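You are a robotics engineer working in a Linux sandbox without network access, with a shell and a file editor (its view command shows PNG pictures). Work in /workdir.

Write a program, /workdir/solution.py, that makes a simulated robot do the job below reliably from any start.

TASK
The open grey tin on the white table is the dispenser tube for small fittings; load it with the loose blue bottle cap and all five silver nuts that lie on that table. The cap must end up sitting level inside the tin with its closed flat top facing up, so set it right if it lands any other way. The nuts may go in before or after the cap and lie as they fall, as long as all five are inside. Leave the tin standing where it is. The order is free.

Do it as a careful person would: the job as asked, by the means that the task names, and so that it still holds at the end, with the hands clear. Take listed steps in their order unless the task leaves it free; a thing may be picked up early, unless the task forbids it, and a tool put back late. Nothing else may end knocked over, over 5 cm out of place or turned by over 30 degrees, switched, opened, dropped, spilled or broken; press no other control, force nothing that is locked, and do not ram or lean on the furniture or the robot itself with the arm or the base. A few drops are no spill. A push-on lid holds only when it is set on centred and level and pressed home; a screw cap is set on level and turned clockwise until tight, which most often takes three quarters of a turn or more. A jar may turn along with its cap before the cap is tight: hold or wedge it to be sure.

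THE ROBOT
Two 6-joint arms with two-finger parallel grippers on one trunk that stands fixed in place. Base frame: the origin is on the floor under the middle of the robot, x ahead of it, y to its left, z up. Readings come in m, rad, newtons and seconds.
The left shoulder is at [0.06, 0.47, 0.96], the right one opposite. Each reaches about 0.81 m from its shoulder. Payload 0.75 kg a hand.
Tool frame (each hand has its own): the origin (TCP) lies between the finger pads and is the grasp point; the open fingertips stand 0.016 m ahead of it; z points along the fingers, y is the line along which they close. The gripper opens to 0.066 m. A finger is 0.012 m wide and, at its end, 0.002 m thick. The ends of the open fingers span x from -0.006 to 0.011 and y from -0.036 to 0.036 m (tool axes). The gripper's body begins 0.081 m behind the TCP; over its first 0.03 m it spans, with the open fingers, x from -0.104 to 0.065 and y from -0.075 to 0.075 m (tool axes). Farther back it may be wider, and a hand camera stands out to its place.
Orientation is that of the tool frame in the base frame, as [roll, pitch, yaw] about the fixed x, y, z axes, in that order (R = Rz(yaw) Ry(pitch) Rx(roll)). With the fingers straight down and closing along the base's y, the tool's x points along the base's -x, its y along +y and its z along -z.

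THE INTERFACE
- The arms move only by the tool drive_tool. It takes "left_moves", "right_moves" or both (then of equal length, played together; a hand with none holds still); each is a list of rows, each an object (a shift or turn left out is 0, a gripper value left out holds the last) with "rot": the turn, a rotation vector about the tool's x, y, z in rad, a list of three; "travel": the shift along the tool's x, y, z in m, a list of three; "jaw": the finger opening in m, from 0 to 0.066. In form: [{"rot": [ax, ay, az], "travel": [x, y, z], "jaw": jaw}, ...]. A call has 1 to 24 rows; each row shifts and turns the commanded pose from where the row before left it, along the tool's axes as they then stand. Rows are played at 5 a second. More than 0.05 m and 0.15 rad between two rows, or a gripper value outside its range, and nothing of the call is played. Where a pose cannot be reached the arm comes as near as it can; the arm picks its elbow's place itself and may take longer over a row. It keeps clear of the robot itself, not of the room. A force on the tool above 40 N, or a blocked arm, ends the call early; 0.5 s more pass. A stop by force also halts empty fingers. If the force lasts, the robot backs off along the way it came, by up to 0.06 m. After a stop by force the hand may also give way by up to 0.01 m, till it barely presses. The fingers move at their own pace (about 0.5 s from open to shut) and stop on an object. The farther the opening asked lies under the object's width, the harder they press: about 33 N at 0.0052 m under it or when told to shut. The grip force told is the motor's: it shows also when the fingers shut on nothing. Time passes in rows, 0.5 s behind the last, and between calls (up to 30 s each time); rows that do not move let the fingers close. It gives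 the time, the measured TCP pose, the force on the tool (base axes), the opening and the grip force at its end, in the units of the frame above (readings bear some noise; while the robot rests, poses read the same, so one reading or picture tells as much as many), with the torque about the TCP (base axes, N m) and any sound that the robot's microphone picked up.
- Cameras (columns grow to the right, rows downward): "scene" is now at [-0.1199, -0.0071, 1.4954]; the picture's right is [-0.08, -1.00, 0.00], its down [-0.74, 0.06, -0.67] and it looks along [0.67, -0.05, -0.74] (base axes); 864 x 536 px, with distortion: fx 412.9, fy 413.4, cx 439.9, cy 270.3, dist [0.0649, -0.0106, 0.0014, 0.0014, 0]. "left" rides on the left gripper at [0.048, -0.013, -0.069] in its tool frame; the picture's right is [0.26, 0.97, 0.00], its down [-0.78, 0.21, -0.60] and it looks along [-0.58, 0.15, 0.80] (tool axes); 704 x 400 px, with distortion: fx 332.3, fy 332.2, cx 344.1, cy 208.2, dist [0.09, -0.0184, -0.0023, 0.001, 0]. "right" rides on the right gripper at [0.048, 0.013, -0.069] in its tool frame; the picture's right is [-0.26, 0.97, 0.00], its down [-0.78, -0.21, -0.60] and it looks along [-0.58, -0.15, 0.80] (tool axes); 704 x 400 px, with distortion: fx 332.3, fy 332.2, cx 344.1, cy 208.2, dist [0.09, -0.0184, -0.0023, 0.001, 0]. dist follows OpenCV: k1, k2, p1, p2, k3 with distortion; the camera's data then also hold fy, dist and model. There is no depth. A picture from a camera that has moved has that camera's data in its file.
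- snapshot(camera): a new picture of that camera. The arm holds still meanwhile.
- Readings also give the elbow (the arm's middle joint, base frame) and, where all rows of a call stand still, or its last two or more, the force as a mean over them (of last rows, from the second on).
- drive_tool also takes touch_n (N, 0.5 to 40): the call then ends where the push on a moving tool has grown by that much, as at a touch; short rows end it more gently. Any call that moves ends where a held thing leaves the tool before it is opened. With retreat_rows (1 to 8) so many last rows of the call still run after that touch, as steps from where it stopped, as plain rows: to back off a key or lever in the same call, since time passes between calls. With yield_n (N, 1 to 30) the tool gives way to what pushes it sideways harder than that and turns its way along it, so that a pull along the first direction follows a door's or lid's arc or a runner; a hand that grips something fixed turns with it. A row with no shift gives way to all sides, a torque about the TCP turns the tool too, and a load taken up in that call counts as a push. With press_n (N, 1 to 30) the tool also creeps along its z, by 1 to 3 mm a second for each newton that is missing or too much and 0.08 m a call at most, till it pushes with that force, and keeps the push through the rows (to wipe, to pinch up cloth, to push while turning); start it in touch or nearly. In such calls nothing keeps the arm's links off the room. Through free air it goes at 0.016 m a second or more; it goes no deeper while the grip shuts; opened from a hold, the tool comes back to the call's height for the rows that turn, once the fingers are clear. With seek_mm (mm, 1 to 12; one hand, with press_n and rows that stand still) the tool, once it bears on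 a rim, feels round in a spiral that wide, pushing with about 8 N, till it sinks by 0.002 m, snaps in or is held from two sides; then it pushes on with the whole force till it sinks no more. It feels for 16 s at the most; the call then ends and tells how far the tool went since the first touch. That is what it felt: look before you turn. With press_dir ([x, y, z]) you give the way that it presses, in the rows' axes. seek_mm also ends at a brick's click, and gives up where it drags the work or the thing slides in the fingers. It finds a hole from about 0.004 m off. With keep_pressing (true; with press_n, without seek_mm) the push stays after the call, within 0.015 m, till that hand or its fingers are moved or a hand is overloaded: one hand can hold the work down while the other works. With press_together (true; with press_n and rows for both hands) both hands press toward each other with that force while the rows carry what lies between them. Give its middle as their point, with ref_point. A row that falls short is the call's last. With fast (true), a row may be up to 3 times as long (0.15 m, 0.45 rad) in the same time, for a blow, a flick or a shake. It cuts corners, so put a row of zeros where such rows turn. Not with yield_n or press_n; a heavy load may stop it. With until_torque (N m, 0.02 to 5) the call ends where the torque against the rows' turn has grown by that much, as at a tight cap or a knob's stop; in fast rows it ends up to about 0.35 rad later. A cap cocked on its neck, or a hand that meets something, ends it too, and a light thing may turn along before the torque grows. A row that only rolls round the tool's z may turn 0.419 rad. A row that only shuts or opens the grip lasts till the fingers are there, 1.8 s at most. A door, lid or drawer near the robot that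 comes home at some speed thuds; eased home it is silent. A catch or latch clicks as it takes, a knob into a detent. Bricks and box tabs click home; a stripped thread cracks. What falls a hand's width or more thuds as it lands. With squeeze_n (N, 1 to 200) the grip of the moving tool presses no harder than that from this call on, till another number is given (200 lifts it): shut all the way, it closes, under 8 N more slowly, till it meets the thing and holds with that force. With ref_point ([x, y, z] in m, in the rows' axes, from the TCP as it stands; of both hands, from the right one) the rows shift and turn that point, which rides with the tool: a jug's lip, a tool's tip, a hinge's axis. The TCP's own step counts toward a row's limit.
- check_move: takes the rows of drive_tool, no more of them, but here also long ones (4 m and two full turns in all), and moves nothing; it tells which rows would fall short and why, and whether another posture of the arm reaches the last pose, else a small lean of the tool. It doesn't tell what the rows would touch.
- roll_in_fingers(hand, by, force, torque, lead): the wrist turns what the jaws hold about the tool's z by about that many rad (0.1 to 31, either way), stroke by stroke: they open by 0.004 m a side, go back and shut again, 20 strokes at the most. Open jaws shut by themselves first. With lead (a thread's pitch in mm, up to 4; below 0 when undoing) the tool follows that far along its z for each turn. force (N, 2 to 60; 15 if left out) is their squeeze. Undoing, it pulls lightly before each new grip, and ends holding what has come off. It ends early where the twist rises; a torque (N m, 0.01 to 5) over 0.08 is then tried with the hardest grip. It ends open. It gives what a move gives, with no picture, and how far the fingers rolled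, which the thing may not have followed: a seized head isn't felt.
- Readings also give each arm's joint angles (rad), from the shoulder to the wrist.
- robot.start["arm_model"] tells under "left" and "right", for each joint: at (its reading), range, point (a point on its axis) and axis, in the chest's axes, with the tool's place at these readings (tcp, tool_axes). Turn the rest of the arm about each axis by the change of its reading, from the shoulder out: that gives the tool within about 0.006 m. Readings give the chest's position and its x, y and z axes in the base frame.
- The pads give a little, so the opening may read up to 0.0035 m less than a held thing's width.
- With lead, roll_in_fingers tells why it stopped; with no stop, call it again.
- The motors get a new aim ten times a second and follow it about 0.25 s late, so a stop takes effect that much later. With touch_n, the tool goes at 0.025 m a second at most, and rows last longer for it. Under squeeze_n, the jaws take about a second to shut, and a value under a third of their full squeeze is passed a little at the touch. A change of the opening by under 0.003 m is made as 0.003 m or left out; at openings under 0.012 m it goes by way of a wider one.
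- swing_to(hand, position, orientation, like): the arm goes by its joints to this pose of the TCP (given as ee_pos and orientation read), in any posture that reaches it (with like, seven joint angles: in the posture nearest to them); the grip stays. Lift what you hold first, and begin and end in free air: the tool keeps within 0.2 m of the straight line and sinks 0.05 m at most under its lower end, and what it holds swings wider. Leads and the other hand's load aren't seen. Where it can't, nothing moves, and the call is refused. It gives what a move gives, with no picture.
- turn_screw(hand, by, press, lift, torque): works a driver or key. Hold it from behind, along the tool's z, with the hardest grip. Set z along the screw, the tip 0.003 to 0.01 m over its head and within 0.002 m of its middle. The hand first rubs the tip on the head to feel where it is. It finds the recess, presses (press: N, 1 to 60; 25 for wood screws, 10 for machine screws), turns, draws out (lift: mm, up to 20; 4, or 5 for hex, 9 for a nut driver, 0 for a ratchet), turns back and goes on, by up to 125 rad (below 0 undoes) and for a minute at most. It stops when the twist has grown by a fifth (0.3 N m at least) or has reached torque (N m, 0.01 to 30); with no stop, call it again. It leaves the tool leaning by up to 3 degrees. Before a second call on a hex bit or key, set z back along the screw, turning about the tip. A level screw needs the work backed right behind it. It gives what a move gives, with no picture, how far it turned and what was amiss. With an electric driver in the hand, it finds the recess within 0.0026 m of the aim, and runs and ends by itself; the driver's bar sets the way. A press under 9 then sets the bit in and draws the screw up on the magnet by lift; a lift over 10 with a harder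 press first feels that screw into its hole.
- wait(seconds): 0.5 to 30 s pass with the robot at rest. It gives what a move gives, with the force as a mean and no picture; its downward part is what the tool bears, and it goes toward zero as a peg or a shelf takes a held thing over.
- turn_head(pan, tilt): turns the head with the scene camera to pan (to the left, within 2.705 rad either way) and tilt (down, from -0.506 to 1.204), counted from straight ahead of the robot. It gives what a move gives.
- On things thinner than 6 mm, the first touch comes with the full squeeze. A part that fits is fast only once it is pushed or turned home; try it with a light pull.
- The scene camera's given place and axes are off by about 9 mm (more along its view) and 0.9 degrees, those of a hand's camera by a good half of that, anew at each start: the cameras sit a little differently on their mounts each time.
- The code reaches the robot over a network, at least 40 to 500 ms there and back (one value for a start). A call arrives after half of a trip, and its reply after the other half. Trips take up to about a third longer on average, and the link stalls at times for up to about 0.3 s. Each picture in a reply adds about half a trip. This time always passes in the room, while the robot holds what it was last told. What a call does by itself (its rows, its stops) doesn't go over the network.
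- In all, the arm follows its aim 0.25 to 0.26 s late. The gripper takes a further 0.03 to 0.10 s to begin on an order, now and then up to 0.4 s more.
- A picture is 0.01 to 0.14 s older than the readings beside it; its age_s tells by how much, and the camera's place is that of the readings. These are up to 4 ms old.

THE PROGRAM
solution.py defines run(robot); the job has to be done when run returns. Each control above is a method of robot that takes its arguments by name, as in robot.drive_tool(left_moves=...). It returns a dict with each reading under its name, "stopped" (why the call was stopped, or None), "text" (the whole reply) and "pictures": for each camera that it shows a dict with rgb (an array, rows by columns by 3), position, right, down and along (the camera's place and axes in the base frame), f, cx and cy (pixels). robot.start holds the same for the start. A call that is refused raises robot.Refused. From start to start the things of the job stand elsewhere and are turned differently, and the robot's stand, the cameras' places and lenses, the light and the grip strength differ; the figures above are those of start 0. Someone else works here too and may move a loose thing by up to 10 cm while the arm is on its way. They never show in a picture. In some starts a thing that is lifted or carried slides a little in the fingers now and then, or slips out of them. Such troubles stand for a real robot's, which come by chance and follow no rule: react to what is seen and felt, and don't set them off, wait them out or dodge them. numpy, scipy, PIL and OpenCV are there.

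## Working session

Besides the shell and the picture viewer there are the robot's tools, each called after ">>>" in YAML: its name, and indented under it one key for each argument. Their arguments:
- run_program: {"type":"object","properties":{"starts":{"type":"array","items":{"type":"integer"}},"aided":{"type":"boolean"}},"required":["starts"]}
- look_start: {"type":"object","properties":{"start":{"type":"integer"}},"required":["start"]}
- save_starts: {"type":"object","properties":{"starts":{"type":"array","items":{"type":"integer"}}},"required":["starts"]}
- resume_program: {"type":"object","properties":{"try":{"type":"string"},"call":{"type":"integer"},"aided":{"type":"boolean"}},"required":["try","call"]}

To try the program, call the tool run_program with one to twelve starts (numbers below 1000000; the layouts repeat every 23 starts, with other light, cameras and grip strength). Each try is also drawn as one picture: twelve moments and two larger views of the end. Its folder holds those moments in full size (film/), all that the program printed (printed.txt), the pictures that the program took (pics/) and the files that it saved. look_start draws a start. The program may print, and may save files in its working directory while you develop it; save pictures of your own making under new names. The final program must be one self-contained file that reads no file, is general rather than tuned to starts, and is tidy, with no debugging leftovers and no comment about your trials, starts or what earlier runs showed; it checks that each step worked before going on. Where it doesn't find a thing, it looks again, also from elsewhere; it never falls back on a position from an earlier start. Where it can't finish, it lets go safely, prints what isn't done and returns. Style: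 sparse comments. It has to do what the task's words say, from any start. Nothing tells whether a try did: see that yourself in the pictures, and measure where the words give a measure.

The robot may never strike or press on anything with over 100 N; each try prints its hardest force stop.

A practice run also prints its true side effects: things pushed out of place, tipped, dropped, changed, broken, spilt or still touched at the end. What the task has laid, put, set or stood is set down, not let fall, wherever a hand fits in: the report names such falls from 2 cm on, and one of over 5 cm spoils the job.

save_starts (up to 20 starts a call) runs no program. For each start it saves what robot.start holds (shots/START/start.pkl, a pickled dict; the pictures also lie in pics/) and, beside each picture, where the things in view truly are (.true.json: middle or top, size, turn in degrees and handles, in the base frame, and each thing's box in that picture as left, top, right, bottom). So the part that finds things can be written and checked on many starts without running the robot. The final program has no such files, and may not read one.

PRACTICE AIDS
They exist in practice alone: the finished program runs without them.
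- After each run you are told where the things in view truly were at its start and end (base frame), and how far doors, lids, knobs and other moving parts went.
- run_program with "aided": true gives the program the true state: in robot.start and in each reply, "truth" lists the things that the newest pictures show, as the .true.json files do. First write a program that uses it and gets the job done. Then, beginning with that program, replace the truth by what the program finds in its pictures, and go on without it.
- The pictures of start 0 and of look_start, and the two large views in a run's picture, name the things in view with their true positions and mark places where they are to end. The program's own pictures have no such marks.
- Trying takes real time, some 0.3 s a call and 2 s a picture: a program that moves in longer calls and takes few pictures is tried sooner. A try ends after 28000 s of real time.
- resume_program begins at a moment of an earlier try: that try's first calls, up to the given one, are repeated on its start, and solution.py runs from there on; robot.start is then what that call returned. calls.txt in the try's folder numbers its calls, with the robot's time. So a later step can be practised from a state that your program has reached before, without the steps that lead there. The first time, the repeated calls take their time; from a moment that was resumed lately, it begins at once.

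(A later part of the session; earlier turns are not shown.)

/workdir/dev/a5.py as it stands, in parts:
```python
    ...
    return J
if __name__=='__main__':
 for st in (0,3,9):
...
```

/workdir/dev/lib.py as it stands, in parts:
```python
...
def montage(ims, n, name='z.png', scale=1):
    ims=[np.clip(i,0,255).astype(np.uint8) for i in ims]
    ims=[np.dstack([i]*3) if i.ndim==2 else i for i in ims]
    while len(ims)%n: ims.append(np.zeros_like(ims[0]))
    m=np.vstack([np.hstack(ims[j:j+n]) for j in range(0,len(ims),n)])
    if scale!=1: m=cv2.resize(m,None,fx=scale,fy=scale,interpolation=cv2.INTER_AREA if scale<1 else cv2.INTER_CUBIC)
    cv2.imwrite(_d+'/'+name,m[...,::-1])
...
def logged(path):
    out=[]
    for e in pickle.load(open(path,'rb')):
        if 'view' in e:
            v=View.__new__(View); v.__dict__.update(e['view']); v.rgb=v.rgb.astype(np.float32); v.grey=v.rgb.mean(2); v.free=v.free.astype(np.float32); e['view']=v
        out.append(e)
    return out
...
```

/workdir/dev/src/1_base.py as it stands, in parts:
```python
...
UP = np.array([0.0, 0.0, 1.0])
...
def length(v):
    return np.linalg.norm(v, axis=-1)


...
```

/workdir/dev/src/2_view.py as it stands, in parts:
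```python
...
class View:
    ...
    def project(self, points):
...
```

```bash
cd /workdir/dev; cat src/4_hand.py src/5_arm.py
```

```text
# ---------------------------------------------------------------- the hand's shape

@dataclass
class Pose:
    pos: np.ndarray
    axes: np.ndarray

    def __matmul__(self, other):
        return Pose(self.place(other.pos), self.axes @ other.axes)

    def inverse(self):
        return Pose(-self.pos @ self.axes, self.axes.T)

    def place(self, points):
        return self.pos + points @ self.axes.T

    def shifted(self, shift):
        return Pose(self.pos + shift, self.axes)

    def back(self, distance):
        return self.shifted(-distance * self.axes[:, 2])


def hand_axes(yaw, pitch=0.0):
    """Fingers down, the camera on the side away from `yaw`; pitch tips the fingers toward `yaw`."""
    return turn(yaw * UP) @ turn([0, -pitch, 0]) @ np.diag([-1.0, 1.0, -1.0])


def finger_sections(jaw, depths):
    """Corners of both fingers' cross sections at these depths behind the tip."""
    knots = [0, 0.053, 0.066, 0.072]
    near = np.interp(depths, knots, [0.0094, 0.020, 0.031, 0.022])
    far = np.interp(depths, knots, [-0.0006, -0.0186, -0.023, -0.022])
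    inner = np.interp(depths, knots, [0.0, 0.0048, 0.006, 0.007]) + jaw / 2
    outer = np.interp(depths, knots, [0.0015, 0.0243, 0.026, 0.026]) + jaw / 2
    finger = np.stack([np.stack([x, y, TIP[2] - depths], -1)
                       for x, y in ((near, inner), (near, outer), (far, outer), (far, inner))], 1)
    return np.array([finger, finger * [1, -1, 1]])


def finger_points(jaw):
    corners = finger_sections(jaw, np.arange(0, 0.097, 0.002))
    faces = (corners + np.roll(corners, 1, 2))[:, ::2] / 2
    return np.concatenate([corners.reshape(-1, 3), faces.reshape(-1, 3)])


BODY = np.concatenate([box_points((-0.104, -0.075, -0.081), (0.065, 0.075, -0.081), 0.008),
                       box_points((-0.104, -0.075, -0.111), (0.065, 0.075, -0.096), 0.02),
                       box_points((0.038, -0.023, -0.079), (0.058, 0.023, -0.062), 0.01)])


def finger_outline(jaw):
    """The edges of both fingertips that the hand camera sees against the room."""
    sections = finger_sections(jaw, np.array([0.0, 0.03]))
    outline = None
    for (tip, root), mirror in zip(sections, ([1, 1, 1], [1, -1, 1])):
        for start, end, outward in ((tip[1], root[1], (1, 0.5, 0.5)), (tip[0], tip[3], (0, -1, 0.3)),
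                                    (tip[3], root[3], (-0.3, -1, 0))):
            line = edges(np.linspace(start, end, 16)[2:-2], unit(end - start), np.multiply(outward, mirror), 1)
            outline = line if outline is None else outline + line
    return outline


def find_mount(view, jaw, guess):
    """The camera's pose in the tool frame, from how it sees the fingertips."""
    view, outline = view.placed(guess), finger_outline(jaw)
    view.free = np.ones_like(view.grey)
    image = 40 * np.log(view.grey + 10)
    shifts = box_points((-0.015, -0.015, -0.014), (0.015, 0.015, 0.014), 0.0012)
    uv = view.project(outline.points[::3] - shifts[:, None])
    across, soft = 4 * outline.in_picture(view)[2][::3], cv2.GaussianBlur(image, (0, 0), 2)
    contrast = np.clip(sample(soft, uv + across) - sample(soft, uv - across), -10, 25).sum(1)
    fit = trace(image, lambda x: (view.moved(x[:3], x[3:]), outline), [*shifts[contrast.argmax()], 0, 0, 0],
                [0.005] * 3 + [0.008] * 3, (6, 4, 3, 3))
    if fit.share() < 0.85:
        raise Trouble("the hand camera doesn't show the fingertips")
    view = view.moved(fit.x[:3], fit.x[3:])
    return Pose(view.pos, view.axes)


# ---------------------------------------------------------------- the arms

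UPPER_ARM, FOREARM, WRIST_TO_TCP = 0.30594, 0.3, 0.2
REACH = 0.575
DEAD_BAND = 0.75 * np.array([0.002, 0.020, 0.012, 0.003, 0.006, 0.005])
WRIST_AXES = np.array([[0.0, 0.0, 1.0], [0.0, 1.0, 0.0], [-1.0, 0.0, 0.0]])
CRUISE = TABLE + TIN_H + 0.025
SETTLE = []
NO_LOAD = np.zeros((0, 3))


class Arm:
    """One arm. Poses are true ones: the readings, corrected by `shift` and `lean`."""

    def __init__(self, robot, side):
        self.robot, self.side = robot, side
        self.shoulder = np.array([0.06, 0.47 if side == "left" else -0.47, 0.96])
        self.shift, self.lean = np.zeros(3), np.eye(3)
        self.note(robot.start)
        self.aim, self.slack = self.read, np.zeros(6)
        camera = View(robot.start["pictures"][side])
        self.given_mount = self.mount = self.read.inverse() @ Pose(camera.pos, camera.axes)
        self.calibrated = False
        self.load = NO_LOAD

    def note(self, reply):
        axes = Rotation.from_euler("xyz", reply[self.side + "_orientation"]).as_matrix()
        self.read = Pose(np.array(reply[self.side + "_ee_pos"]), axes)
        self.width = reply[self.side + "_grip_width"]

    @property
    def pose(self):
        return Pose(self.read.pos + self.shift, self.lean @ self.read.axes)

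    def as_read(self, pose):
        return Pose(pose.pos - self.shift, self.lean.T @ pose.axes)

    def azimuth(self, pos):
        return bearing(pos - self.shoulder)

    def wrist(self, read):
        return read.back(WRIST_TO_TCP).pos - self.shoulder

    def joints(self, read):
        """Azimuth, the upper arm's slope, the elbow's bend and the three wrist angles."""
        wrist = self.wrist(read)
        far = min(length(wrist), UPPER_ARM + FOREARM - 1e-4)
        bend = np.arccos((far ** 2 - UPPER_ARM ** 2 - FOREARM ** 2) / (2 * UPPER_ARM * FOREARM))
        slope = np.arctan2(wrist[2], length(wrist[:2])) + np.arcsin(FOREARM * np.sin(bend) / far)
        m = (turn(bearing(wrist) * UP) @ turn([0, bend - slope, 0])).T @ read.axes @ WRIST_AXES.T
        return np.array([bearing(wrist), slope, bend,
                         np.arctan2(m[1, 0], -m[2, 0]), np.arccos(m[0, 0]), np.arctan2(m[0, 1], m[0, 2])])

    def pose_at(self, joints):
        azimuth, slope, bend = joints[:3]
        upper = turn(azimuth * UP) @ turn([0, -slope, 0])
        fore = upper @ turn([0, bend, 0])
        axes = fore @ Rotation.from_euler("XYX", joints[3:]).as_matrix() @ WRIST_AXES
        return Pose(self.shoulder + UPPER_ARM * upper[:, 0] + FOREARM * fore[:, 0], axes).back(-WRIST_TO_TCP)

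    def reaches(self, pose):
        read = self.as_read(pose)
        if not 0.28 < length(self.wrist(read)) <= REACH:
            return False
        roll, pitch, spin = self.joints(read)[3:]
        return abs(roll) < 1.4 and 0.35 < pitch < 2.1 and abs(spin) < 2.85

    def eased(self, pose):
        """The pose, leaned outward about the fingertips as far as it takes to reach it."""
        for _ in range(60):
            read = self.as_read(pose)
            if length(self.wrist(read)) <= REACH + 0.003 and self.joints(read)[4] < 2.12:
                break
            axes = turn(0.02 * unit(np.cross(pose.pos - self.shoulder, UP))) @ pose.axes
            pose = Pose(pose.place(TIP) - axes @ TIP, axes)
        return pose

    def line(self, start, goal, step=0.04):
        """Poses along a straight line, the wrist never turning through its back."""
        def spelled(pose):
            swing = np.cross(-UP, pose.axes[:, 2])
            swing = unit(swing) * np.arccos(np.clip(-pose.axes[2, 2], -1, 1))
            yaw = bearing(-turn(-swing) @ pose.axes[:, 0])
            azimuth = self.azimuth(pose.pos)
            return np.array([*pose.pos, *swing, azimuth + wrap(yaw - azimuth)])

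        a, b = spelled(start), spelled(goal)
        n = int(max(length((b - a)[:3]) / step, length((b - a)[3:]) / 0.12)) + 1
        return [Pose(v[:3], turn(v[3:6]) @ hand_axes(v[6])) for v in np.linspace(a, b, n + 1)[1:]]

    def drive(self, rows, **options):
        reply = self.robot.drive_tool(**{self.side + "_moves": rows}, **options)
        self.note(reply)
        if reply["stopped"]:
            self.aim, self.slack = self.read, np.zeros(6)
            raise Trouble(f"the {self.side} arm stopped: {reply['stopped']}")

    def follow(self, poses, jaw=None):
        """Plays the poses, taking up each joint's dead band where the joint turns back."""
        joints = self.joints(self.read)
        sag = np.clip(self.joints(self.aim) - joints - self.slack, -0.04, 0.04)
        rows = []
        for pose in poses:
            wanted = self.joints(self.as_read(pose))
            moving = abs(wanted - joints) > 0.002
            self.slack = np.where(moving, DEAD_BAND * np.sign(wanted - joints), self.slack)
            joints = np.where(moving, wanted, joints)
            aim = self.pose_at(wanted + sag + self.slack)
            step = self.aim.inverse() @ aim
            spin = turn_of(step.axes)
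            n = int(max(length(step.pos) / 0.049, length(spin) / 0.148)) + 1
            rows += [{"rot": (spin / n).tolist(), "travel": (step.pos / n @ turn(spin * k / n)).tolist()}
                     for k in range(n)]
            self.aim = aim
        if jaw is not None:
            rows[0]["jaw"] = jaw
        for first in range(0, len(rows), 24):
            self.drive(rows[first:first + 24])

    def settle(self, goal, within):
        """Corrects the soft arm until the fingertips read within that distance of the goal."""
        for _ in range(4):
            if length(goal.place(TIP) - self.pose.place(TIP)) < within:
                return
            self.follow([goal])
            SETTLE.append((goal.place(TIP) - self.pose.place(TIP)) * 1000)
        note('  unsettled', self.side, np.array(SETTLE[-4:]).round(1).tolist(), self.joints(self.read), self.joints(self.aim), self.joints(self.as_read(goal)))

    def move(self, goal, within=0.002, step=0.012):
        self.follow(self.line(self.pose, goal, step))
        self.settle(goal, within)

    def points(self, pose):
        return pose.place(np.concatenate([finger_points(self.width), BODY, self.load]))

    def raised(self, pose):
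        """The pose lifted, and leaned where need be, until hand and load clear the tin's rim."""
        for _ in range(4):
            pose = self.eased(pose.shifted(max(CRUISE - self.points(pose)[:, 2].min(), 0) * UP))
        return pose

    def travel(self, goal, jaw=None, within=0.01):
        """Up, across and down."""
        start, end = self.raised(self.pose), self.raised(goal)
        path = [*map(self.eased, self.line(self.pose, start, 0.025)),
                *map(self.raised, self.line(start, end)),
                *map(self.eased, self.line(end, goal, 0.025))]
        self.follow(path, jaw)
        self.settle(path[-1], within)

    def set_jaw(self, jaw, **options):
        self.drive([{"jaw": jaw}], **options)

    def park(self):
        home = Pose(self.shoulder + [0.24, 0, 0.2], hand_axes(0.0))
        if length(home.pos - self.pose.pos) > 0.06:
            self.travel(home, within=0.04)

    def look(self):
        view = View(self.robot.snapshot(camera=self.side)["pictures"][self.side])
        self.read = Pose(view.pos, view.axes) @ self.given_mount.inverse()
        pose = self.pose
        view = view.placed(pose @ self.mount)
        view.pivot = pose.pos
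        sections = pose.place(finger_sections(self.width, np.arange(0, 0.08, 0.011)))
        solids = [finger[k:k + 2] for finger in sections for k in range(len(finger) - 1)]
        return view.without(solids + [pose.place(self.load)] * bool(len(self.load)))

    def correct(self, shift, rotation=(0, 0, 0)):
        self.shift, self.lean = self.shift + shift, turn(rotation) @ self.lean
```

```bash
cd /workdir/dev; cat src/6_plan.py
```

```text
# ---------------------------------------------------------------- planning

APPROACH = 0.045
CAP_GRIP, CAP_SQUEEZE = 0.008, 20
NUT_RELEASE = 0.045
RELEASE_LIMIT = {"cap": 0.042, "nut": 0.05}
PITCHES = np.radians(np.arange(-40, 56, 5))
TWISTS = np.array([0, -0.6, 0.6, -1.2, 1.2, -1.8, 1.8, -2.3, 2.3, -2.75, 2.75])


def gap_to(points, foot, radius, height, bore=-np.inf):
    """The points' least distance from a cylinder, or a tube, that stands on its foot."""
    far = apart(points, foot)
    side, over = np.maximum(far - radius, bore - far), points[:, 2] - foot[2] - height
    return np.where((side > 0) & (over > 0), np.hypot(side, over), np.maximum(side, over)).min()


def leaning(arm, target, lean, twist):
    """Fingers leaning away from the arm's shoulder, and twisted about their own length."""
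    return hand_axes(arm.azimuth(target), lean) @ turn(-twist * UP)


def swung(axes, yaw):
    """The hand turned about the vertical to that yaw, so that what it holds keeps its tilt."""
    return turn((yaw - bearing(-axes[:, 0])) * UP) @ axes


def cheapest(options):
    return min(options, key=lambda option: option[0], default=(np.inf, None))


def vantage(arm, target, distance, slant=0.0, tin=None):
    """A pose from which the camera sees the target between the fingertips at about that slant, or None."""
    options = []
    for twist in TWISTS:
        for lean in np.radians(np.arange(-25, 46, 5)):
            axes = leaning(arm, target, lean, twist)
            ray = axes @ unit(TIP - arm.mount.pos)
            pose = Pose(target - distance * ray - axes @ arm.mount.pos, axes)
            farther = max(CRUISE - arm.points(pose)[:, 2].min(), 0) / max(-ray[2], 0.1)
            pose = pose.shifted(-farther * ray)
            sight = target - np.linspace(0, 0.2, 40)[:, None] * ray
            hidden = tin is not None and gap_to(sight, tin, TIN_R, TIN_H) < 0.02
            if arm.reaches(pose):
                options.append((abs(np.arccos(-ray[2]) - slant) + 0.2 * abs(twist) + 2 * farther + hidden, pose))
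    return cheapest(options)[1]


def way_in(arm, tin, axes, jaw, load, floor, aside):
    """How low the load gets in the tin, and the poses that sink it there; `aside` is a share of the play."""
    cloud, body = np.concatenate([finger_points(jaw), load]) @ axes.T, BODY @ axes.T
    lowest, path = cloud[:, 2].min(), []
    for level in np.arange(TIN_H - 0.004, floor - 1e-6, -0.001):
        z = TABLE + level - lowest
        inside = cloud[cloud[:, 2] + z < TABLE + TIN_H + 0.001, :2]
        centre, radius = cv2.minEnclosingCircle(1000 * inside.astype(np.float32))
        play = TIN_BORE - 0.0025 - radius / 1000
        pose = Pose(at_height(tin[:2] - np.array(centre) / 1000, z) + min(play, 0.015) * aside, axes)
        if play < 0 or gap_to(body + pose.pos, tin, TIN_R, TIN_H) < 0.005:
            break
        if not path and not arm.reaches(pose):
            break
        path.append(pose)
    path = path[::-8][::-1]
    if not path or not all(map(arm.reaches, path)):
        return np.inf, None
    return path[-1].pos[2] + lowest - TABLE, path


def delivery(arm, tin, grasp, load, aside=np.zeros(3)):
    """The lowest way into the tin: its height and its poses. The cap goes in level."""
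    options = []
    if grasp.kind == "cap":
        for twist in TWISTS:
            axes = swung(grasp.axes, arm.azimuth(tin) + twist)
            height, path = way_in(arm, tin, axes, grasp.loose, load, TIN_FLOOR, aside)
            options.append((height + 0.001 * abs(twist), path))
    else:
        for lean in np.radians(np.arange(0, 53, 2.5)):
            # A hand that leans far sees the mouth only with its camera on top.
            axes = leaning(arm, tin, lean, 0 if lean < 0.45 else 2.8)
            height, path = way_in(arm, tin, axes, grasp.loose, load, NUT_RELEASE, aside)
            options.append((height, path))
            if path:
                break
    return cheapest(options)


@dataclass
class Grasp:
    """A way to take a thing: the fingertips go to `offset` from its middle, opened by `jaw`.

    With `release`, the thing goes back on the table, the hand tilted like these axes; else into the tin.
    """
    kind: str
    axes: np.ndarray
    offset: np.ndarray
    jaw: float
    width: float
    release: np.ndarray = None

    @property
    def pitch(self):
        return np.arctan2(-self.axes[2, 0], -self.axes[2, 2])

    @property
    def loose(self):
        return self.width + (0.004 if self.kind == "cap" else 0.008)

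    def pose(self, thing):
        return Pose(thing.pos + self.offset - self.axes @ TIP, self.axes)

    def load(self, thing):
        return self.pose(thing).inverse().place(thing.points())


def table_grasps(arm, thing):
    """A nut by its flats, or its faces if it stands; the cap across its width, at its middle if it is to be turned."""
    for pitch in PITCHES:
        if thing.kind == "nut" and thing.lie == "side":
            for yaw in thing.yaw + np.radians([90, 270]):
                yield Grasp("nut", hand_axes(yaw, pitch), -0.002 * UP, 0.034, NUT_H)
        elif thing.kind == "nut":
            rise = 0.005 * abs(np.sin(pitch)) + 0.0005 - NUT_H / 2
            for yaw in thing.yaw + np.radians(np.arange(30, 360, 60)):
                yield Grasp("nut", hand_axes(yaw, pitch), rise * UP, 0.034, NUT_FLATS)
        else:
            for yaw in thing.yaw + np.radians([0, 180]) if thing.lie == "side" else arm.azimuth(thing.pos) + TWISTS:
                axes = hand_axes(yaw, pitch)
                offset = (CAP_H / 2 - CAP_GRIP) * UP if thing.ready else 0.005 * axes[:, 2]
                yield Grasp("cap", axes, offset, JAW_MAX, 2 * CAP_R)


def tin_grasps(cap):
    """An upturned cap by its wall, one on its side by its top and rim: a wider hand doesn't get that deep."""
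    leans = [np.zeros(3)] + [angle * way for angle in (0.08, 0.16, 0.24, 0.32, 0.4) for way in spokes(12)]
    for lean in leans:
        if cap.lie == "side":
            for yaw in cap.yaw + np.radians([90, 270]):
                yield Grasp("cap", turn(lean) @ hand_axes(yaw), (CAP_R - 0.008) * UP, CAP_H + 0.009, CAP_H)
        else:
            for way in spokes(12):
                offset = (CAP_R - CAP_WALL / 2) * way + (CAP_H / 2 - 0.008) * UP
                for yaw in bearing(way) + np.radians([90, 270]):
                    yield Grasp("cap", turn(lean) @ hand_axes(yaw), offset, 0.012, CAP_WALL)


def turnings(cap, grasp):
    """Releases that roll the cap a quarter turn toward top up, each with the angle it falls short by."""
    ahead = np.sign(-grasp.axes[:, 0] @ spoke(np.array(cap.yaw)))
    for sense, slack in [(ahead, 0.45)] if cap.lie == "side" else [(1, 0.1), (-1, 0.1)]:
        pitch = np.clip(grasp.pitch + sense * np.pi / 2, PITCHES[0], PITCHES[-1])
        short = np.pi / 2 - abs(pitch - grasp.pitch)
        if short < slack:
            yield short, hand_axes(0.0, pitch)


def clearance(pose, jaw, way_out, tin, others):
    """How far the hand keeps from the tin, the table and the other things on its last stretch."""
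    fingers, body = pose.place(finger_points(jaw)), pose.place(BODY)
    hand = np.concatenate([fingers, body])
    hand = np.concatenate([hand + d * way_out for d in (0, APPROACH / 2, APPROACH)])
    gaps = [gap_to(hand, tin, TIN_R, TIN_H, TIN_BORE) - 0.001, body[:, 2].min() - TABLE - 0.008]
    for other in others:
        radius, height = other.size
        gaps.append(gap_to(hand, at_height(other.pos, TABLE), radius, 2 * radius if other.lie == "side" else height))
    return min(gaps)


def grasp_options(arm, thing, tin, others):
    """Grasps within reach and clear of everything else, each with a cost."""
    inside = apart(thing.pos, tin) < TIN_BORE
    options = []
    for grasp in tin_grasps(thing) if inside else table_grasps(arm, thing):
        pose, way_out = grasp.pose(thing), UP if inside else -grasp.axes[:, 2]
        if not (arm.reaches(pose) and arm.reaches(pose.shifted(APPROACH * way_out))):
            continue
        gap = clearance(pose, grasp.jaw, way_out, tin, others)
        if gap > 0.002:
            lean, twist = np.arccos(min(-grasp.axes[2, 2], 1)), arm.joints(arm.as_read(pose))[5]
            options.append((lean + 0.08 * abs(twist) + 60 * max(0.012 - gap, 0), grasp))
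    return options


def resting_pose(arm, axes, load, places, tin, others):
    """A pose that sets the load on the first of these places that the hand gets to, or None."""
    for place in places:
        for twist in TWISTS:
            turned = swung(axes, arm.azimuth(place) + twist)
            cloud = load @ turned.T
            pose = Pose(at_height(place - cloud.mean(0), TABLE + 0.001 - cloud[:, 2].min()), turned)
            if (arm.reaches(pose) and arm.reaches(pose.shifted(APPROACH * UP))
                    and clearance(pose, JAW_MAX, UP, tin, others) > 0.005):
                return pose
    return None
```

```bash
cd /workdir/dev; cat src/7_job.py; cat drv_log.py lib.py build.sh
```

```text
# ---------------------------------------------------------------- the job

CAP_STEPS, NUT_STEPS = 14, 24
DETOUR = 10
FINE = [0.005, 0.005, 0.004, 0.005, 0.005]
SURE_SPOT = 0.035


class Job:
    def __init__(self, robot):
        self.robot = robot
        self.arms = [Arm(robot, "left"), Arm(robot, "right")]
        self.head = tuple(robot.start["head pan, tilt"])
        self.tin = None
        self.things, self.bare, self.out_of_reach = [], [], []
        self.held = None
        self.cap_seated = False
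        self.loaded = self.lost_over_tin = 0

    # ------------------------------------------------------------ looking

    def tin_points(self):
        return self.tin + TIN_H / 2 * UP + disc_points(TIN_R, TIN_H)

    def in_tin(self, place):
        return apart(place, self.tin) < TIN_BORE

    def others(self, thing):
        return [other for other in self.things if other is not thing]

    def nearest_arm(self, place):
        return min(self.arms, key=lambda arm: apart(arm.shoulder, place))

    def survey(self, pan=None):
        """Maps the table with the head camera."""
        for arm in self.arms:
            arm.park()
        if pan is not None:
            self.robot.turn_head(pan=pan, tilt=HEAD_TILT)
        view = View(self.robot.snapshot(camera="scene")["pictures"]["scene"])
        found = find_tin(view, AREA, [0.01, 0.01, 0.012, 0.003, 0.003])
        if not found:
            return
        foot, height, _ = found
        if self.tin is None or apart(foot, self.tin) > 0.025:
            self.tin = foot
        view = view.moved(at_height(self.tin - foot, height)).without([self.tin_points()])
        self.things = nut_spots(view, AREA)[:NUTS - self.loaded + 2]
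        if not self.cap_seated:
            self.things += cap_spots(view, AREA)
        self.bare = bare_places(view, self.tin + np.array([[0, -0.22, 0], [0.16, 0.22, 0]]))
        note('survey', self.tin, [(n.kind, n.pos[:2], round(float(n.score), 3)) for n in self.things], len(self.bare))

    def align(self, arm, sigma):
        """Corrects the arm by how its camera sees the tin."""
        found = find_tin(arm.look(), square(self.tin, 0.035), sigma)
        if not found:
            raise Trouble("the tin is not where it stood")
        foot, height, lean = found
        arm.correct(at_height(self.tin - foot, height), lean)
        note('  align', arm.side, (foot - self.tin) * 1000, 'dz %.1f' % (height * 1000), np.degrees(lean))

    def use(self, arm):
        """Clears the other arm away and, the first time, calibrates this one on its fingers and the tin."""
        for other in self.arms:
            if other is not arm:
                other.park()
        if not arm.calibrated:
            self.aim(arm, self.tin + TIN_H / 2 * UP, 0.24, slant=0.7)
            arm.mount = find_mount(arm.look(), arm.width, arm.given_mount)
            self.align(arm, [0.02, 0.02, 0.015, 0.06, 0.06])
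            arm.calibrated = True

    def aim(self, arm, target, distance, **options):
        pose = vantage(arm, target, distance, **options)
        if pose is None:
            raise Trouble(f"the {arm.side} hand gets no view of that place")
        arm.travel(pose, JAW_MAX)

    def inspect(self, arm, place):
        """Looks closely at a place and brings the map up to date with what shows there."""
        self.things = [old for old in self.things if apart(old.pos, place) > 0.015]
        self.use(arm)
        if self.in_tin(place):
            self.aim(arm, self.tin + 0.05 * UP, 0.18)
            self.align(arm, FINE)
            view = arm.look().through(self.tin + TIN_H * UP + TIN_BORE * spokes(48))
            found = [find_cap(view, self.tin + CAP_R * UP, 0.03, TABLE + TIN_FLOOR)]
        else:
            self.aim(arm, place, 0.2, tin=self.tin)
            view, area = arm.look().without([self.tin_points()]), square(place, 0.13)
            found = [find_nut(view, spot.pos, 0.006) for spot in nut_spots(view, area)]
            if not self.cap_seated:
                found += [find_cap(view, spot.pos, 0.015, TABLE) for spot in cap_spots(view, area)]
        seen = [thing for thing, _ in filter(None, found)]
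        self.things = seen + [old for old in self.things
                              if all(apart(old.pos, new.pos) > 0.02 or old.kind != new.kind for new in seen)]
        note('inspect', arm.side, place[:2], [(n.kind, n.lie, n.pos[:2], round(float(n.score), 2)) for n in seen])
        return seen

    def searches(self, kind):
        """Ever wider searches; it pauses after each."""
        yield
        self.survey()
        yield
        if kind == "nut" and self.loaded >= NUTS:
            return
        if kind == "cap" and self.tin is not None:
            self.things.append(Thing("cap", self.tin))
            yield
        for pan in (0.35, -0.35, 0.0):
            self.survey(pan)
            yield
        if self.tin is None:
            return
        places = [*(self.tin + 0.09 * spokes(4)), *box_points((0.34, -0.36, TABLE), (0.58, 0.36, TABLE), 0.145)]
        for place in places:
            arm = self.nearest_arm(place)
            if not self.in_tin(place) and vantage(arm, place, 0.2):
                self.inspect(arm, place)
                yield

    def candidates(self, kind):
        floor = SURE_SPOT if kind == "nut" and self.loaded >= NUTS else 0
        return [thing for thing in self.things if thing.kind == kind and thing.score >= floor
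                and all(apart(thing.pos, place) > 0.02 for place in self.out_of_reach)]

    def find(self, kind):
        """The next thing of this kind and the arm that has just looked at it, or None."""
        for _ in self.searches(kind):
            while self.candidates(kind):
                guess = max(self.candidates(kind), key=lambda thing: thing.score)
                arm = self.nearest_arm(guess.pos) if self.in_tin(guess.pos) else self.choose(guess)[0]
                near = [thing for thing in self.inspect(arm, guess.pos)
                        if thing.kind == kind and apart(thing.pos, guess.pos) < 0.03]
                if near:
                    return min(near, key=lambda thing: apart(thing.pos, guess.pos)), arm
        return None

    # ------------------------------------------------------------ deciding

    def resting_pose(self, arm, thing, axes, load):
        """Where to set a thing down: on bare table, handy for the arm that is nearest to the tin."""
        shoulder, others = self.nearest_arm(self.tin).shoulder, self.others(thing)
        places = [place for place in self.bare if apart(place, self.tin) > 0.11
                  and all(apart(place, other.pos) > 0.06 for other in others)]
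        places.sort(key=lambda place: abs(apart(place, shoulder) - 0.44) + max(0.16 - apart(place, self.tin), 0))
        return resting_pose(arm, axes, load, places, self.tin, others)

    def plan(self, arm, thing):
        """The best grasp with this arm, and its cost: into the tin, else turned over, else to a better place."""
        handy = apart(arm.shoulder, self.tin) < apart(self.nearest_arm(self.tin).shoulder, self.tin) + 0.04
        options, heights = [], {}
        for cost, grasp in grasp_options(arm, thing, self.tin, self.others(thing)):
            options.append((cost + DETOUR, replace(grasp, release=grasp.axes)))
            if thing.ready:
                key = round(grasp.pitch, 2) if thing.kind == "cap" else None
                if key not in heights:
                    heights[key] = delivery(arm, self.tin, grasp, grasp.load(thing))[0]
                if handy or heights[key] <= RELEASE_LIMIT[thing.kind]:
                    options.append((cost + 40 * heights[key], grasp))
            elif not self.in_tin(thing.pos):
                options += [(cost + 3 * short, replace(grasp, release=axes)) for short, axes in turnings(thing, grasp)]
        for cost, grasp in sorted(options, key=lambda option: option[0])[:40]:
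            if cost < np.inf and (grasp.release is None or self.resting_pose(arm, thing, grasp.release, grasp.load(thing))):
                return cost, grasp
        return np.inf, None

    def choose(self, thing, favourite=None):
        """The better arm for a thing, and its grasp or None."""
        plans = [(arm, *self.plan(arm, thing)) for arm in self.arms]
        arm, _, grasp = min(plans, key=lambda plan: (plan[1] - 2 * (plan[0] is favourite), apart(plan[0].shoulder, thing.pos)))
        return arm, grasp

    # ------------------------------------------------------------ handling

    def refine(self, arm, thing):
        view = arm.look().without([self.tin_points()])
        if thing.kind == "cap":
            found = find_cap(view, thing.pos, 0.015, TABLE)
        else:
            found = find_nut(view, thing.pos, 0.012)
        if not found:
            raise Trouble(f"the {thing.kind} is not where it lay")
        note('  refine', (found[0].pos - thing.pos) * 1000, 'dz %.1f' % (found[1] * 1000), '%.2f' % found[0].score, found[0].lie)
        thing.pos = found[0].pos
        arm.correct(found[1] * UP)

    def enter(self, arm, path, jaw=None):
        """Aligns over the tin and sinks along the path."""
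        arm.travel(arm.eased(path[0].shifted(0.02 * UP)), jaw, within=0.004)
        self.align(arm, FINE)
        arm.move(path[0])
        for pose in path[1:]:
            arm.follow([pose])
        arm.settle(path[-1], 0.002)
        note('  at', (arm.pose.place(TIP) - path[-1].place(TIP)) * 1000, arm.width)

    def pick(self, arm, thing, grasp):
        if self.in_tin(thing.pos):
            pose = grasp.pose(thing)
            depth = TABLE + TIN_H - pose.place(TIP)[2]
            self.enter(arm, [pose.shifted(rise * UP) for rise in np.linspace(depth, 0, 5)], grasp.jaw)
        else:
            arm.travel(grasp.pose(thing).back(APPROACH), grasp.jaw, within=0.004)
            for gap in (0.018, 0.0):
                self.refine(arm, thing)
                arm.move(grasp.pose(thing).back(gap))
            note('  at', (arm.pose.place(TIP) - grasp.pose(thing).place(TIP)) * 1000)
        arm.set_jaw(0.0, squeeze_n=CAP_SQUEEZE if thing.kind == "cap" else 200)
        note('  grip', arm.width)
        if not -0.005 < arm.width - grasp.width < 0.004:
            arm.set_jaw(grasp.jaw)
            raise Trouble(f"the grip missed the {thing.kind}")
        arm.load = arm.pose.inverse().place(thing.points())
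        self.held = arm, thing, grasp
        self.things.remove(thing)

    def release(self, jaw):
        arm, thing, grasp = self.held
        if arm.width < grasp.width - 0.005:
            raise Trouble(f"the {thing.kind} has slipped out of the fingers")
        arm.set_jaw(jaw)
        arm.load, self.held = NO_LOAD, None

    def set_down(self, axes):
        arm, thing, grasp = self.held
        pose = self.resting_pose(arm, thing, axes, arm.load)
        if pose is None:
            raise Trouble(f"there is no room to set the {thing.kind} down")
        place = pose.place(arm.load.mean(0))
        note('  set down', place)
        arm.travel(pose.shifted(0.02 * UP), within=0.004)
        arm.move(pose)
        self.release(grasp.jaw)
        self.things.append(Thing(thing.kind, at_height(place, TABLE + thing.size[1] / 2), score=1.0))

    def deliver(self):
        arm, thing, grasp = self.held
        # Each nut gets its own spot, so that they don't stack up under the fingers.
        aside = 0.7 * spoke(np.array(2.5 * self.loaded)) * (thing.kind == "nut")
        height, path = delivery(arm, self.tin, grasp, arm.load, aside)
        if path is None:
            raise Trouble(f"the {arm.side} arm doesn't get into the tin")
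        note('  deliver', arm.side, 'height %.0f' % (height * 1000), 'lean %.0f' % np.degrees(np.arccos(-path[0].axes[2, 2])))
        self.enter(arm, path)
        self.release(grasp.loose)
        if thing.kind == "cap":
            self.things.append(Thing("cap", self.tin, score=1.0))
        else:
            self.loaded += 1
        arm.follow(path[-2::-1] + [arm.raised(path[0])])

    def carry(self, thing, seen_by):
        arm, grasp = self.choose(thing, seen_by)
        if grasp is None:
            print(f"No grasp gets the {thing.kind} at {thing.pos[:2].round(3)}.")
            self.out_of_reach.append(thing.pos)
            return
        note(' pick', arm.side, thing.kind, thing.lie, thing.pos, 'pitch %.0f' % np.degrees(grasp.pitch), 'into tin' if grasp.release is None else 'to table')
        self.use(arm)
        self.pick(arm, thing, grasp)
        if grasp.release is None:
            self.deliver()
        else:
            self.set_down(grasp.release)

    def empty_hand(self):
        """After trouble: sets down what is still held."""
        if self.held is None:
            return
        arm, thing, grasp = self.held
        arm.set_jaw(0.0)
        if arm.width > grasp.width - 0.005:
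            self.set_down(grasp.axes)
        else:
            self.lost_over_tin += thing.kind == "nut" and apart(arm.pose.pos, self.tin) < TIN_R + 0.03
            arm.load, self.held = NO_LOAD, None

    # ------------------------------------------------------------ the whole

    def cap_step(self):
        """Brings the cap one step nearer to its seat; False when nothing is left to do."""
        found = self.find("cap")
        if found and self.in_tin(found[0].pos) and found[0].lie == "flat":
            self.cap_seated = True
            self.things.remove(found[0])
        elif found:
            self.carry(*found)
        return bool(found) and not self.cap_seated

    def nut_step(self):
        found = self.find("nut")
        if found:
            self.carry(*found)
        return bool(found)

    def stand_clear(self):
        for arm in self.arms:
            arm.park()

    def persist(self, step, tries):
        """Repeats a step while it finds work. After trouble it begins with empty hands and a new map."""
        troubled = False
        for _ in range(tries):
            try:
                self.empty_hand()
                if troubled:
                    self.things, troubled = [], False
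                if not step():
                    return
            except (Trouble, self.robot.Refused) as trouble:
                print(f"Trying again: {trouble}.")
                note('TROUBLE', trouble)
                troubled = True

    def work(self):
        self.persist(self.cap_step, CAP_STEPS)
        self.persist(self.nut_step, NUT_STEPS)
        self.persist(self.stand_clear, 3)
        print(self.cap_seated, self.loaded, self.lost_over_tin)


def run(robot):
    Job(robot).work()


import pickle, traceback, sys
LOG = []
np.set_printoptions(precision=3, suppress=True, linewidth=250)
def note(*a):
    with open('log.txt', 'a') as f: print(*a, file=f)
_look = Arm.look
def look(arm):
    v = _look(arm); w = copy.copy(v); w.rgb = v.rgb.astype(np.uint8); w.grey = None; w.free = v.free.astype(np.uint8)
    f = sys._getframe(1); job = f.f_locals.get('self')
    LOG.append(dict(tag=f.f_code.co_name, caller=f.f_back.f_code.co_name, side=arm.side, view=vars(w), pose=vars(arm.pose), width=arm.width, mount=vars(arm.mount),
                    load=arm.load, tin=getattr(job, 'tin', None), truth=TRUTH[0], thing=vars(f.f_locals['thing']).copy() if 'thing' in f.f_locals else None))
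    return v
Arm.look = look
TRUTH = [None]
class Spy:
    def __init__(s, robot): s._r = robot; s.start = robot.start; s.Refused = robot.Refused; s.n = 0
    def __getattr__(s, name):
        def call(**k):
            r = getattr(s._r, name)(**k); s.n += 1
            if name == 'snapshot': TRUTH[0] = r.get('truth')
            if r.get('stopped'): note('   [call %d] stopped:' % s.n, r['stopped'])
            if name == 'drive_tool' and 'sound' in r['text'].lower(): note('   [call %d]' % s.n, [l for l in r['text'].split('\n') if 'sound' in l.lower()])
            return r
        return call
_release = Job.release
def release(self, jaw):
    thing = self.held[1]; self.held[0].look(); _release(self, jaw)
Job.release = release
_run = run
def run(robot):
    try: _run(Spy(robot))
    finally: pickle.dump(LOG, open('log.pkl', 'wb'))
import glob,os
_d=os.path.dirname(os.path.abspath(__file__))
for _f in sorted(glob.glob(_d+'/src/[0-9]*.py')):
    exec(compile(open(_f).read(),_f,'exec'))
import pickle,json
def montage(ims, n, name='z.png', scale=1):
    ims=[np.clip(i,0,255).astype(np.uint8) for i in ims]
    ims=[np.dstack([i]*3) if i.ndim==2 else i for i in ims]
    while len(ims)%n: ims.append(np.zeros_like(ims[0]))
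    m=np.vstack([np.hstack(ims[j:j+n]) for j in range(0,len(ims),n)])
    if scale!=1: m=cv2.resize(m,None,fx=scale,fy=scale,interpolation=cv2.INTER_AREA if scale<1 else cv2.INTER_CUBIC)
    cv2.imwrite(_d+'/'+name,m[...,::-1])
def shot(i):
    s=pickle.load(open(f'{_d}/../shots/{i}/start.pkl','rb'))
    return s,json.load(open(f'{_d}/../shots/{i}/pics/000_scene.true.json'))['things']
np.set_printoptions(precision=1,suppress=True,linewidth=200)
def logged(path):
    out=[]
    for e in pickle.load(open(path,'rb')):
        if 'view' in e:
            v=View.__new__(View); v.__dict__.update(e['view']); v.rgb=v.rgb.astype(np.float32); v.grey=v.rgb.mean(2); v.free=v.free.astype(np.float32); e['view']=v
        out.append(e)
    return out
def shade(v):
    im=v.rgb.copy(); edge=cv2.morphologyEx(v.free,cv2.MORPH_GRADIENT,np.ones((3,3)))>0; im[edge]=(255,0,0); return im
def note(*a): print(*a)
#!/bin/bash
cd /workdir/dev; cat src/[0-9]*.py $1 > ../solution.py
```

```bash
cd /workdir/dev; cat drv_b.py; ls ../runs; cat > capset.py <<'EOF'
from lib import *
import collections
for r in sorted(glob.glob('../runs/01[01]_start*')):
    try: L=logged(r+'/log.pkl')
    except Exception as e: print(r,e); continue
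    print(r, collections.Counter((e.get('tag'),e.get('caller')) for e in L))
EOF
python capset.py
```

```text
def views(job, arm, place, label, inside=False):
    job.use(arm)
    done = []
    for twist, lean, dist in ((0, -0.2, 0.2), (2.75, 0.45, 0.19), (1.2, 0.1, 0.19), (-1.2, 0.1, 0.19), (0, 0.15, 0.2)):
        for extra in np.arange(0, 0.5, 0.05):
            axes = leaning(arm, place, lean + extra, twist); ray = axes @ unit(TIP - arm.mount.pos)
            pose = Pose(place - dist * ray - axes @ arm.mount.pos, axes)
            pose = pose.shifted(-max(CRUISE - arm.points(pose)[:, 2].min(), 0) / -ray[2] * ray)
            if arm.reaches(pose): break
        else: continue
        arm.travel(pose, JAW_MAX); self = job; arm.look(); LOG[-1].update(tag=label, place=place, top=TOP[0])
TOP = [None]
def experiment(job):
    def carry(thing, arm, grasp=None):
        a, g = job.choose(thing, arm)
        if grasp: a, g = arm, grasp
        note('EXP', thing.kind, thing.lie, a.side, g and (np.degrees(g.pitch), g.release is None))
        job.use(a); job.pick(a, thing, g)
        v = TOP[0] @ a.pose.axes
        if g.release is None: job.deliver(); return a
        job.set_down(g.release); TOP[0] = a.pose.axes @ v
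        note('   top', TOP[0]); return a
    def plain(thing, arm):
        opts = [(c, g) for c, g in grasp_options(arm, thing, job.tin, job.others(thing)) if delivery(arm, job.tin, g, g.load(thing))[1]]
        return cheapest([(c + 2 * abs(g.pitch), g) for c, g in opts])[1]
    def cap_in_tin(arm, lie):
        job.aim(arm, job.tin + 0.05 * UP, 0.18); job.align(arm, FINE)
        self = job; arm.look(); LOG[-1].update(tag='tin_' + lie, place=job.tin, top=None)
        t = {x['name']: x for x in TRUTH[0]}
        note('   truth', t.get('cap'))
        views(job, arm, job.tin + 0.05 * UP, 'tin_' + lie)
        return t
    TOP[0] = UP
    cap, arm = job.find('cap'); views(job, arm, cap.pos, 'cap_flat')
    cap.lie = 'upturned'; arm = carry(cap, arm)
    cap, arm = job.find('cap'); note(cap); views(job, arm, cap.pos, 'cap_side')
    if spoke(np.array(cap.yaw)) @ TOP[0] > 0: cap.yaw += np.pi
    arm = carry(cap, arm)
    cap, arm = job.find('cap'); note(cap); views(job, arm, cap.pos, 'cap_up')
    arm = carry(cap, arm)
    t = cap_in_tin(arm, 'up')
    job.things = [x for x in job.things if x.kind != 'cap']
    cap = Thing('cap', np.array(t['cap']['centre']) + at_height(job.tin - t['spares tin']['centre'], 0), 'upturned'); job.things.append(cap)
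    TOP[0] = -UP
    try:
        arm = carry(cap, arm)
        cap, arm = job.find('cap'); note(cap); cap.lie = 'upturned'; arm = carry(cap, arm)
        cap, arm = job.find('cap'); note(cap); views(job, arm, cap.pos, 'cap_side')
        arm = carry(cap, arm, plain(cap, arm))
        cap_in_tin(arm, 'side')
    except Exception: note(traceback.format_exc())
    job.cap_seated = True; job.things = []
    for k in range(2):
        nut, arm = job.find('nut')
        opts = [(c + 5 * abs(g.pitch + 0.55), g) for c, g in grasp_options(arm, nut, job.tin, job.others(nut))]
        g = cheapest(opts)[1]
        if g.pitch < -0.3:
            g.release = hand_axes(0.0, np.radians(50)); carry(nut, arm, g); place = job.things[-1].pos
            views(job, arm, place, 'nut_side'); note([x for x in TRUTH[0] if x['name'] == 'nut'])
            job.out_of_reach.append(place)
        else: job.out_of_reach.append(nut.pos)
    job.survey()
def run(robot):
    try: experiment(Job(Spy(robot)))
    finally: pickle.dump(LOG, open('log.pkl', 'wb'))
003_start0
004_start0
005_start0
005_start3
005_start9
006_start0
007_start0
007_start3
008_start1
008_start13
008_start16
008_start2
008_start4
008_start5
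009_start0
009_start3
010_start1
010_start10
010_start16
010_start2
010_start4
010_start7
011_start10
011_start11
011_start9
../runs/010_start1 Counter({('refine', 'pick'): 12, ('inspect', 'find'): 7, ('align', 'enter'): 6, ('release', 'deliver'): 6, ('use', 'inspect'): 2, ('align', 'use'): 2, ('align', 'inspect'): 1})
../runs/010_start10 Counter({('refine', 'pick'): 13, ('inspect', 'find'): 9, ('align', 'enter'): 6, ('release', 'deliver'): 6, ('align', 'inspect'): 2, ('use', 'inspect'): 1, ('align', 'use'): 1})
../runs/010_start16 Counter({('refine', 'pick'): 13, ('inspect', 'find'): 9, ('align', 'enter'): 6, ('release', 'deliver'): 6, ('use', 'inspect'): 2, ('align', 'use'): 2, ('align', 'inspect'): 1})
../runs/010_start2 Counter({('refine', 'pick'): 14, ('inspect', 'find'): 8, ('align', 'enter'): 6, ('release', 'deliver'): 6, ('use', 'inspect'): 2, ('align', 'use'): 2, ('align', 'inspect'): 1})
../runs/010_start4 Counter({('refine', 'pick'): 14, ('inspect', 'find'): 8, ('align', 'enter'): 7, ('release', 'deliver'): 6, ('use', 'inspect'): 3, ('align', 'use'): 3, ('align', 'inspect'): 2, ('release', 'set_down'): 1})
../runs/010_start7 Counter({('inspect', 'find'): 26, ('inspect', 'searches'): 22, ('refine', 'pick'): 18, ('align', 'enter'): 7, ('release', 'deliver'): 6, ('use', 'inspect'): 2, ('align', 'use'): 2, ('align', 'inspect'): 2, ('release', 'set_down'): 1})
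../runs/011_start10 Counter({('refine', 'pick'): 14, ('cap_side', 'experiment'): 10, ('nut_side', 'experiment'): 10, ('inspect', 'find'): 7, ('release', 'set_down'): 6, ('cap_flat', 'experiment'): 5, ('cap_up', 'experiment'): 5, ('tin_up', 'cap_in_tin'): 5, ('tin_side', 'cap_in_tin'): 5, ('align', 'enter'): 3, ('release', 'deliver'): 2, ('align', 'cap_in_tin'): 2, ('use', 'inspect'): 1, ('align', 'use'): 1, ('tin_up', 'experiment'): 1, ('tin_side', 'experiment'): 1})
../runs/011_start11 Counter({('cap_flat', 'experiment'): 4, ('use', 'inspect'): 1, ('align', 'use'): 1, ('inspect', 'find'): 1, ('refine', 'pick'): 1})
../runs/011_start9 Counter({('refine', 'pick'): 14, ('cap_side', 'experiment'): 10, ('nut_side', 'experiment'): 9, ('inspect', 'find'): 7, ('release', 'set_down'): 6, ('cap_flat', 'experiment'): 5, ('cap_up', 'experiment'): 5, ('tin_up', 'cap_in_tin'): 5, ('tin_side', 'cap_in_tin'): 5, ('align', 'enter'): 3, ('use', 'inspect'): 2, ('align', 'use'): 2, ('release', 'deliver'): 2, ('align', 'cap_in_tin'): 2, ('tin_up', 'experiment'): 1, ('tin_side', 'experiment'): 1})
```

```bash
cd /workdir/dev; cat > capset.py <<'EOF'
from lib import *
def cap_truth(e):
    for t in e.get('truth') or []:
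        if t['name']=='cap' or 'cap' in t['name']: return t
def table_set():
    out=[]
    for r in sorted(glob.glob('../runs/01[01]_start*')+glob.glob('../runs/009*')):
        try: L=logged(r+'/log.pkl')
        except Exception as ex: continue
        for k,e in enumerate(L):
            tag=e.get('tag')
            if tag in('cap_flat','cap_side','cap_up'):
                out.append((f'{r[8:]}#{k}',tag[4:],e,e['place']))
            elif tag=='refine' and e.get('thing') and e['thing']['kind']=='cap':
                out.append((f'{r[8:]}#{k}','r:'+str(e['thing']['lie']),e,e['thing']['pos']))
    return out
def tin_set():
    out=[]
    for r in sorted(glob.glob('../runs/01[01]_start*')):
        L=logged(r+'/log.pkl')
        for k,e in enumerate(L):
            tag=e.get('tag')
            if tag in('tin_up','tin_side'):
                out.append((f'{r[8:]}#{k}',tag[4:],e))
            elif tag=='inspect' and L[k-1].get('tag')=='align' and L[k-1].get('caller')=='inspect':
                out.append((f'{r[8:]}#{k}','flat',e))
    return out
def crop(v,p,half,size=200,img=None):
    uv=v.project(p); s=half*v.focal[0]/length(v.pos-p)
    M=np.array([[size/2/s,0,size/2-uv[0]*size/2/s],[0,size/2/s,size/2-uv[1]*size/2/s]])
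    return cv2.warpAffine(v.rgb if img is None else img,M,(size,size),flags=cv2.INTER_CUBIC)
def label(im,t):
    im=np.clip(im,0,255).astype(np.uint8).copy(); cv2.putText(im,t,(2,12),0,0.4,(255,255,0),1); return im
if __name__=='__main__':
    S=tin_set(); print(len(S))
    montage([label(np.clip(crop(e['view'],e['tin']+0.06*UP,0.06,240)/255,0,1)**0.6*255,n+' '+l) for n,l,e in S],7)
    S=[s for s in table_set() if not s[1].startswith('r:')]; print(len(S))
    montage([label(crop(e['view'],p,0.04,170),n+' '+l) for n,l,e,p in S],10,'z2.png')
EOF
python capset.py
```

```text
31
44
```

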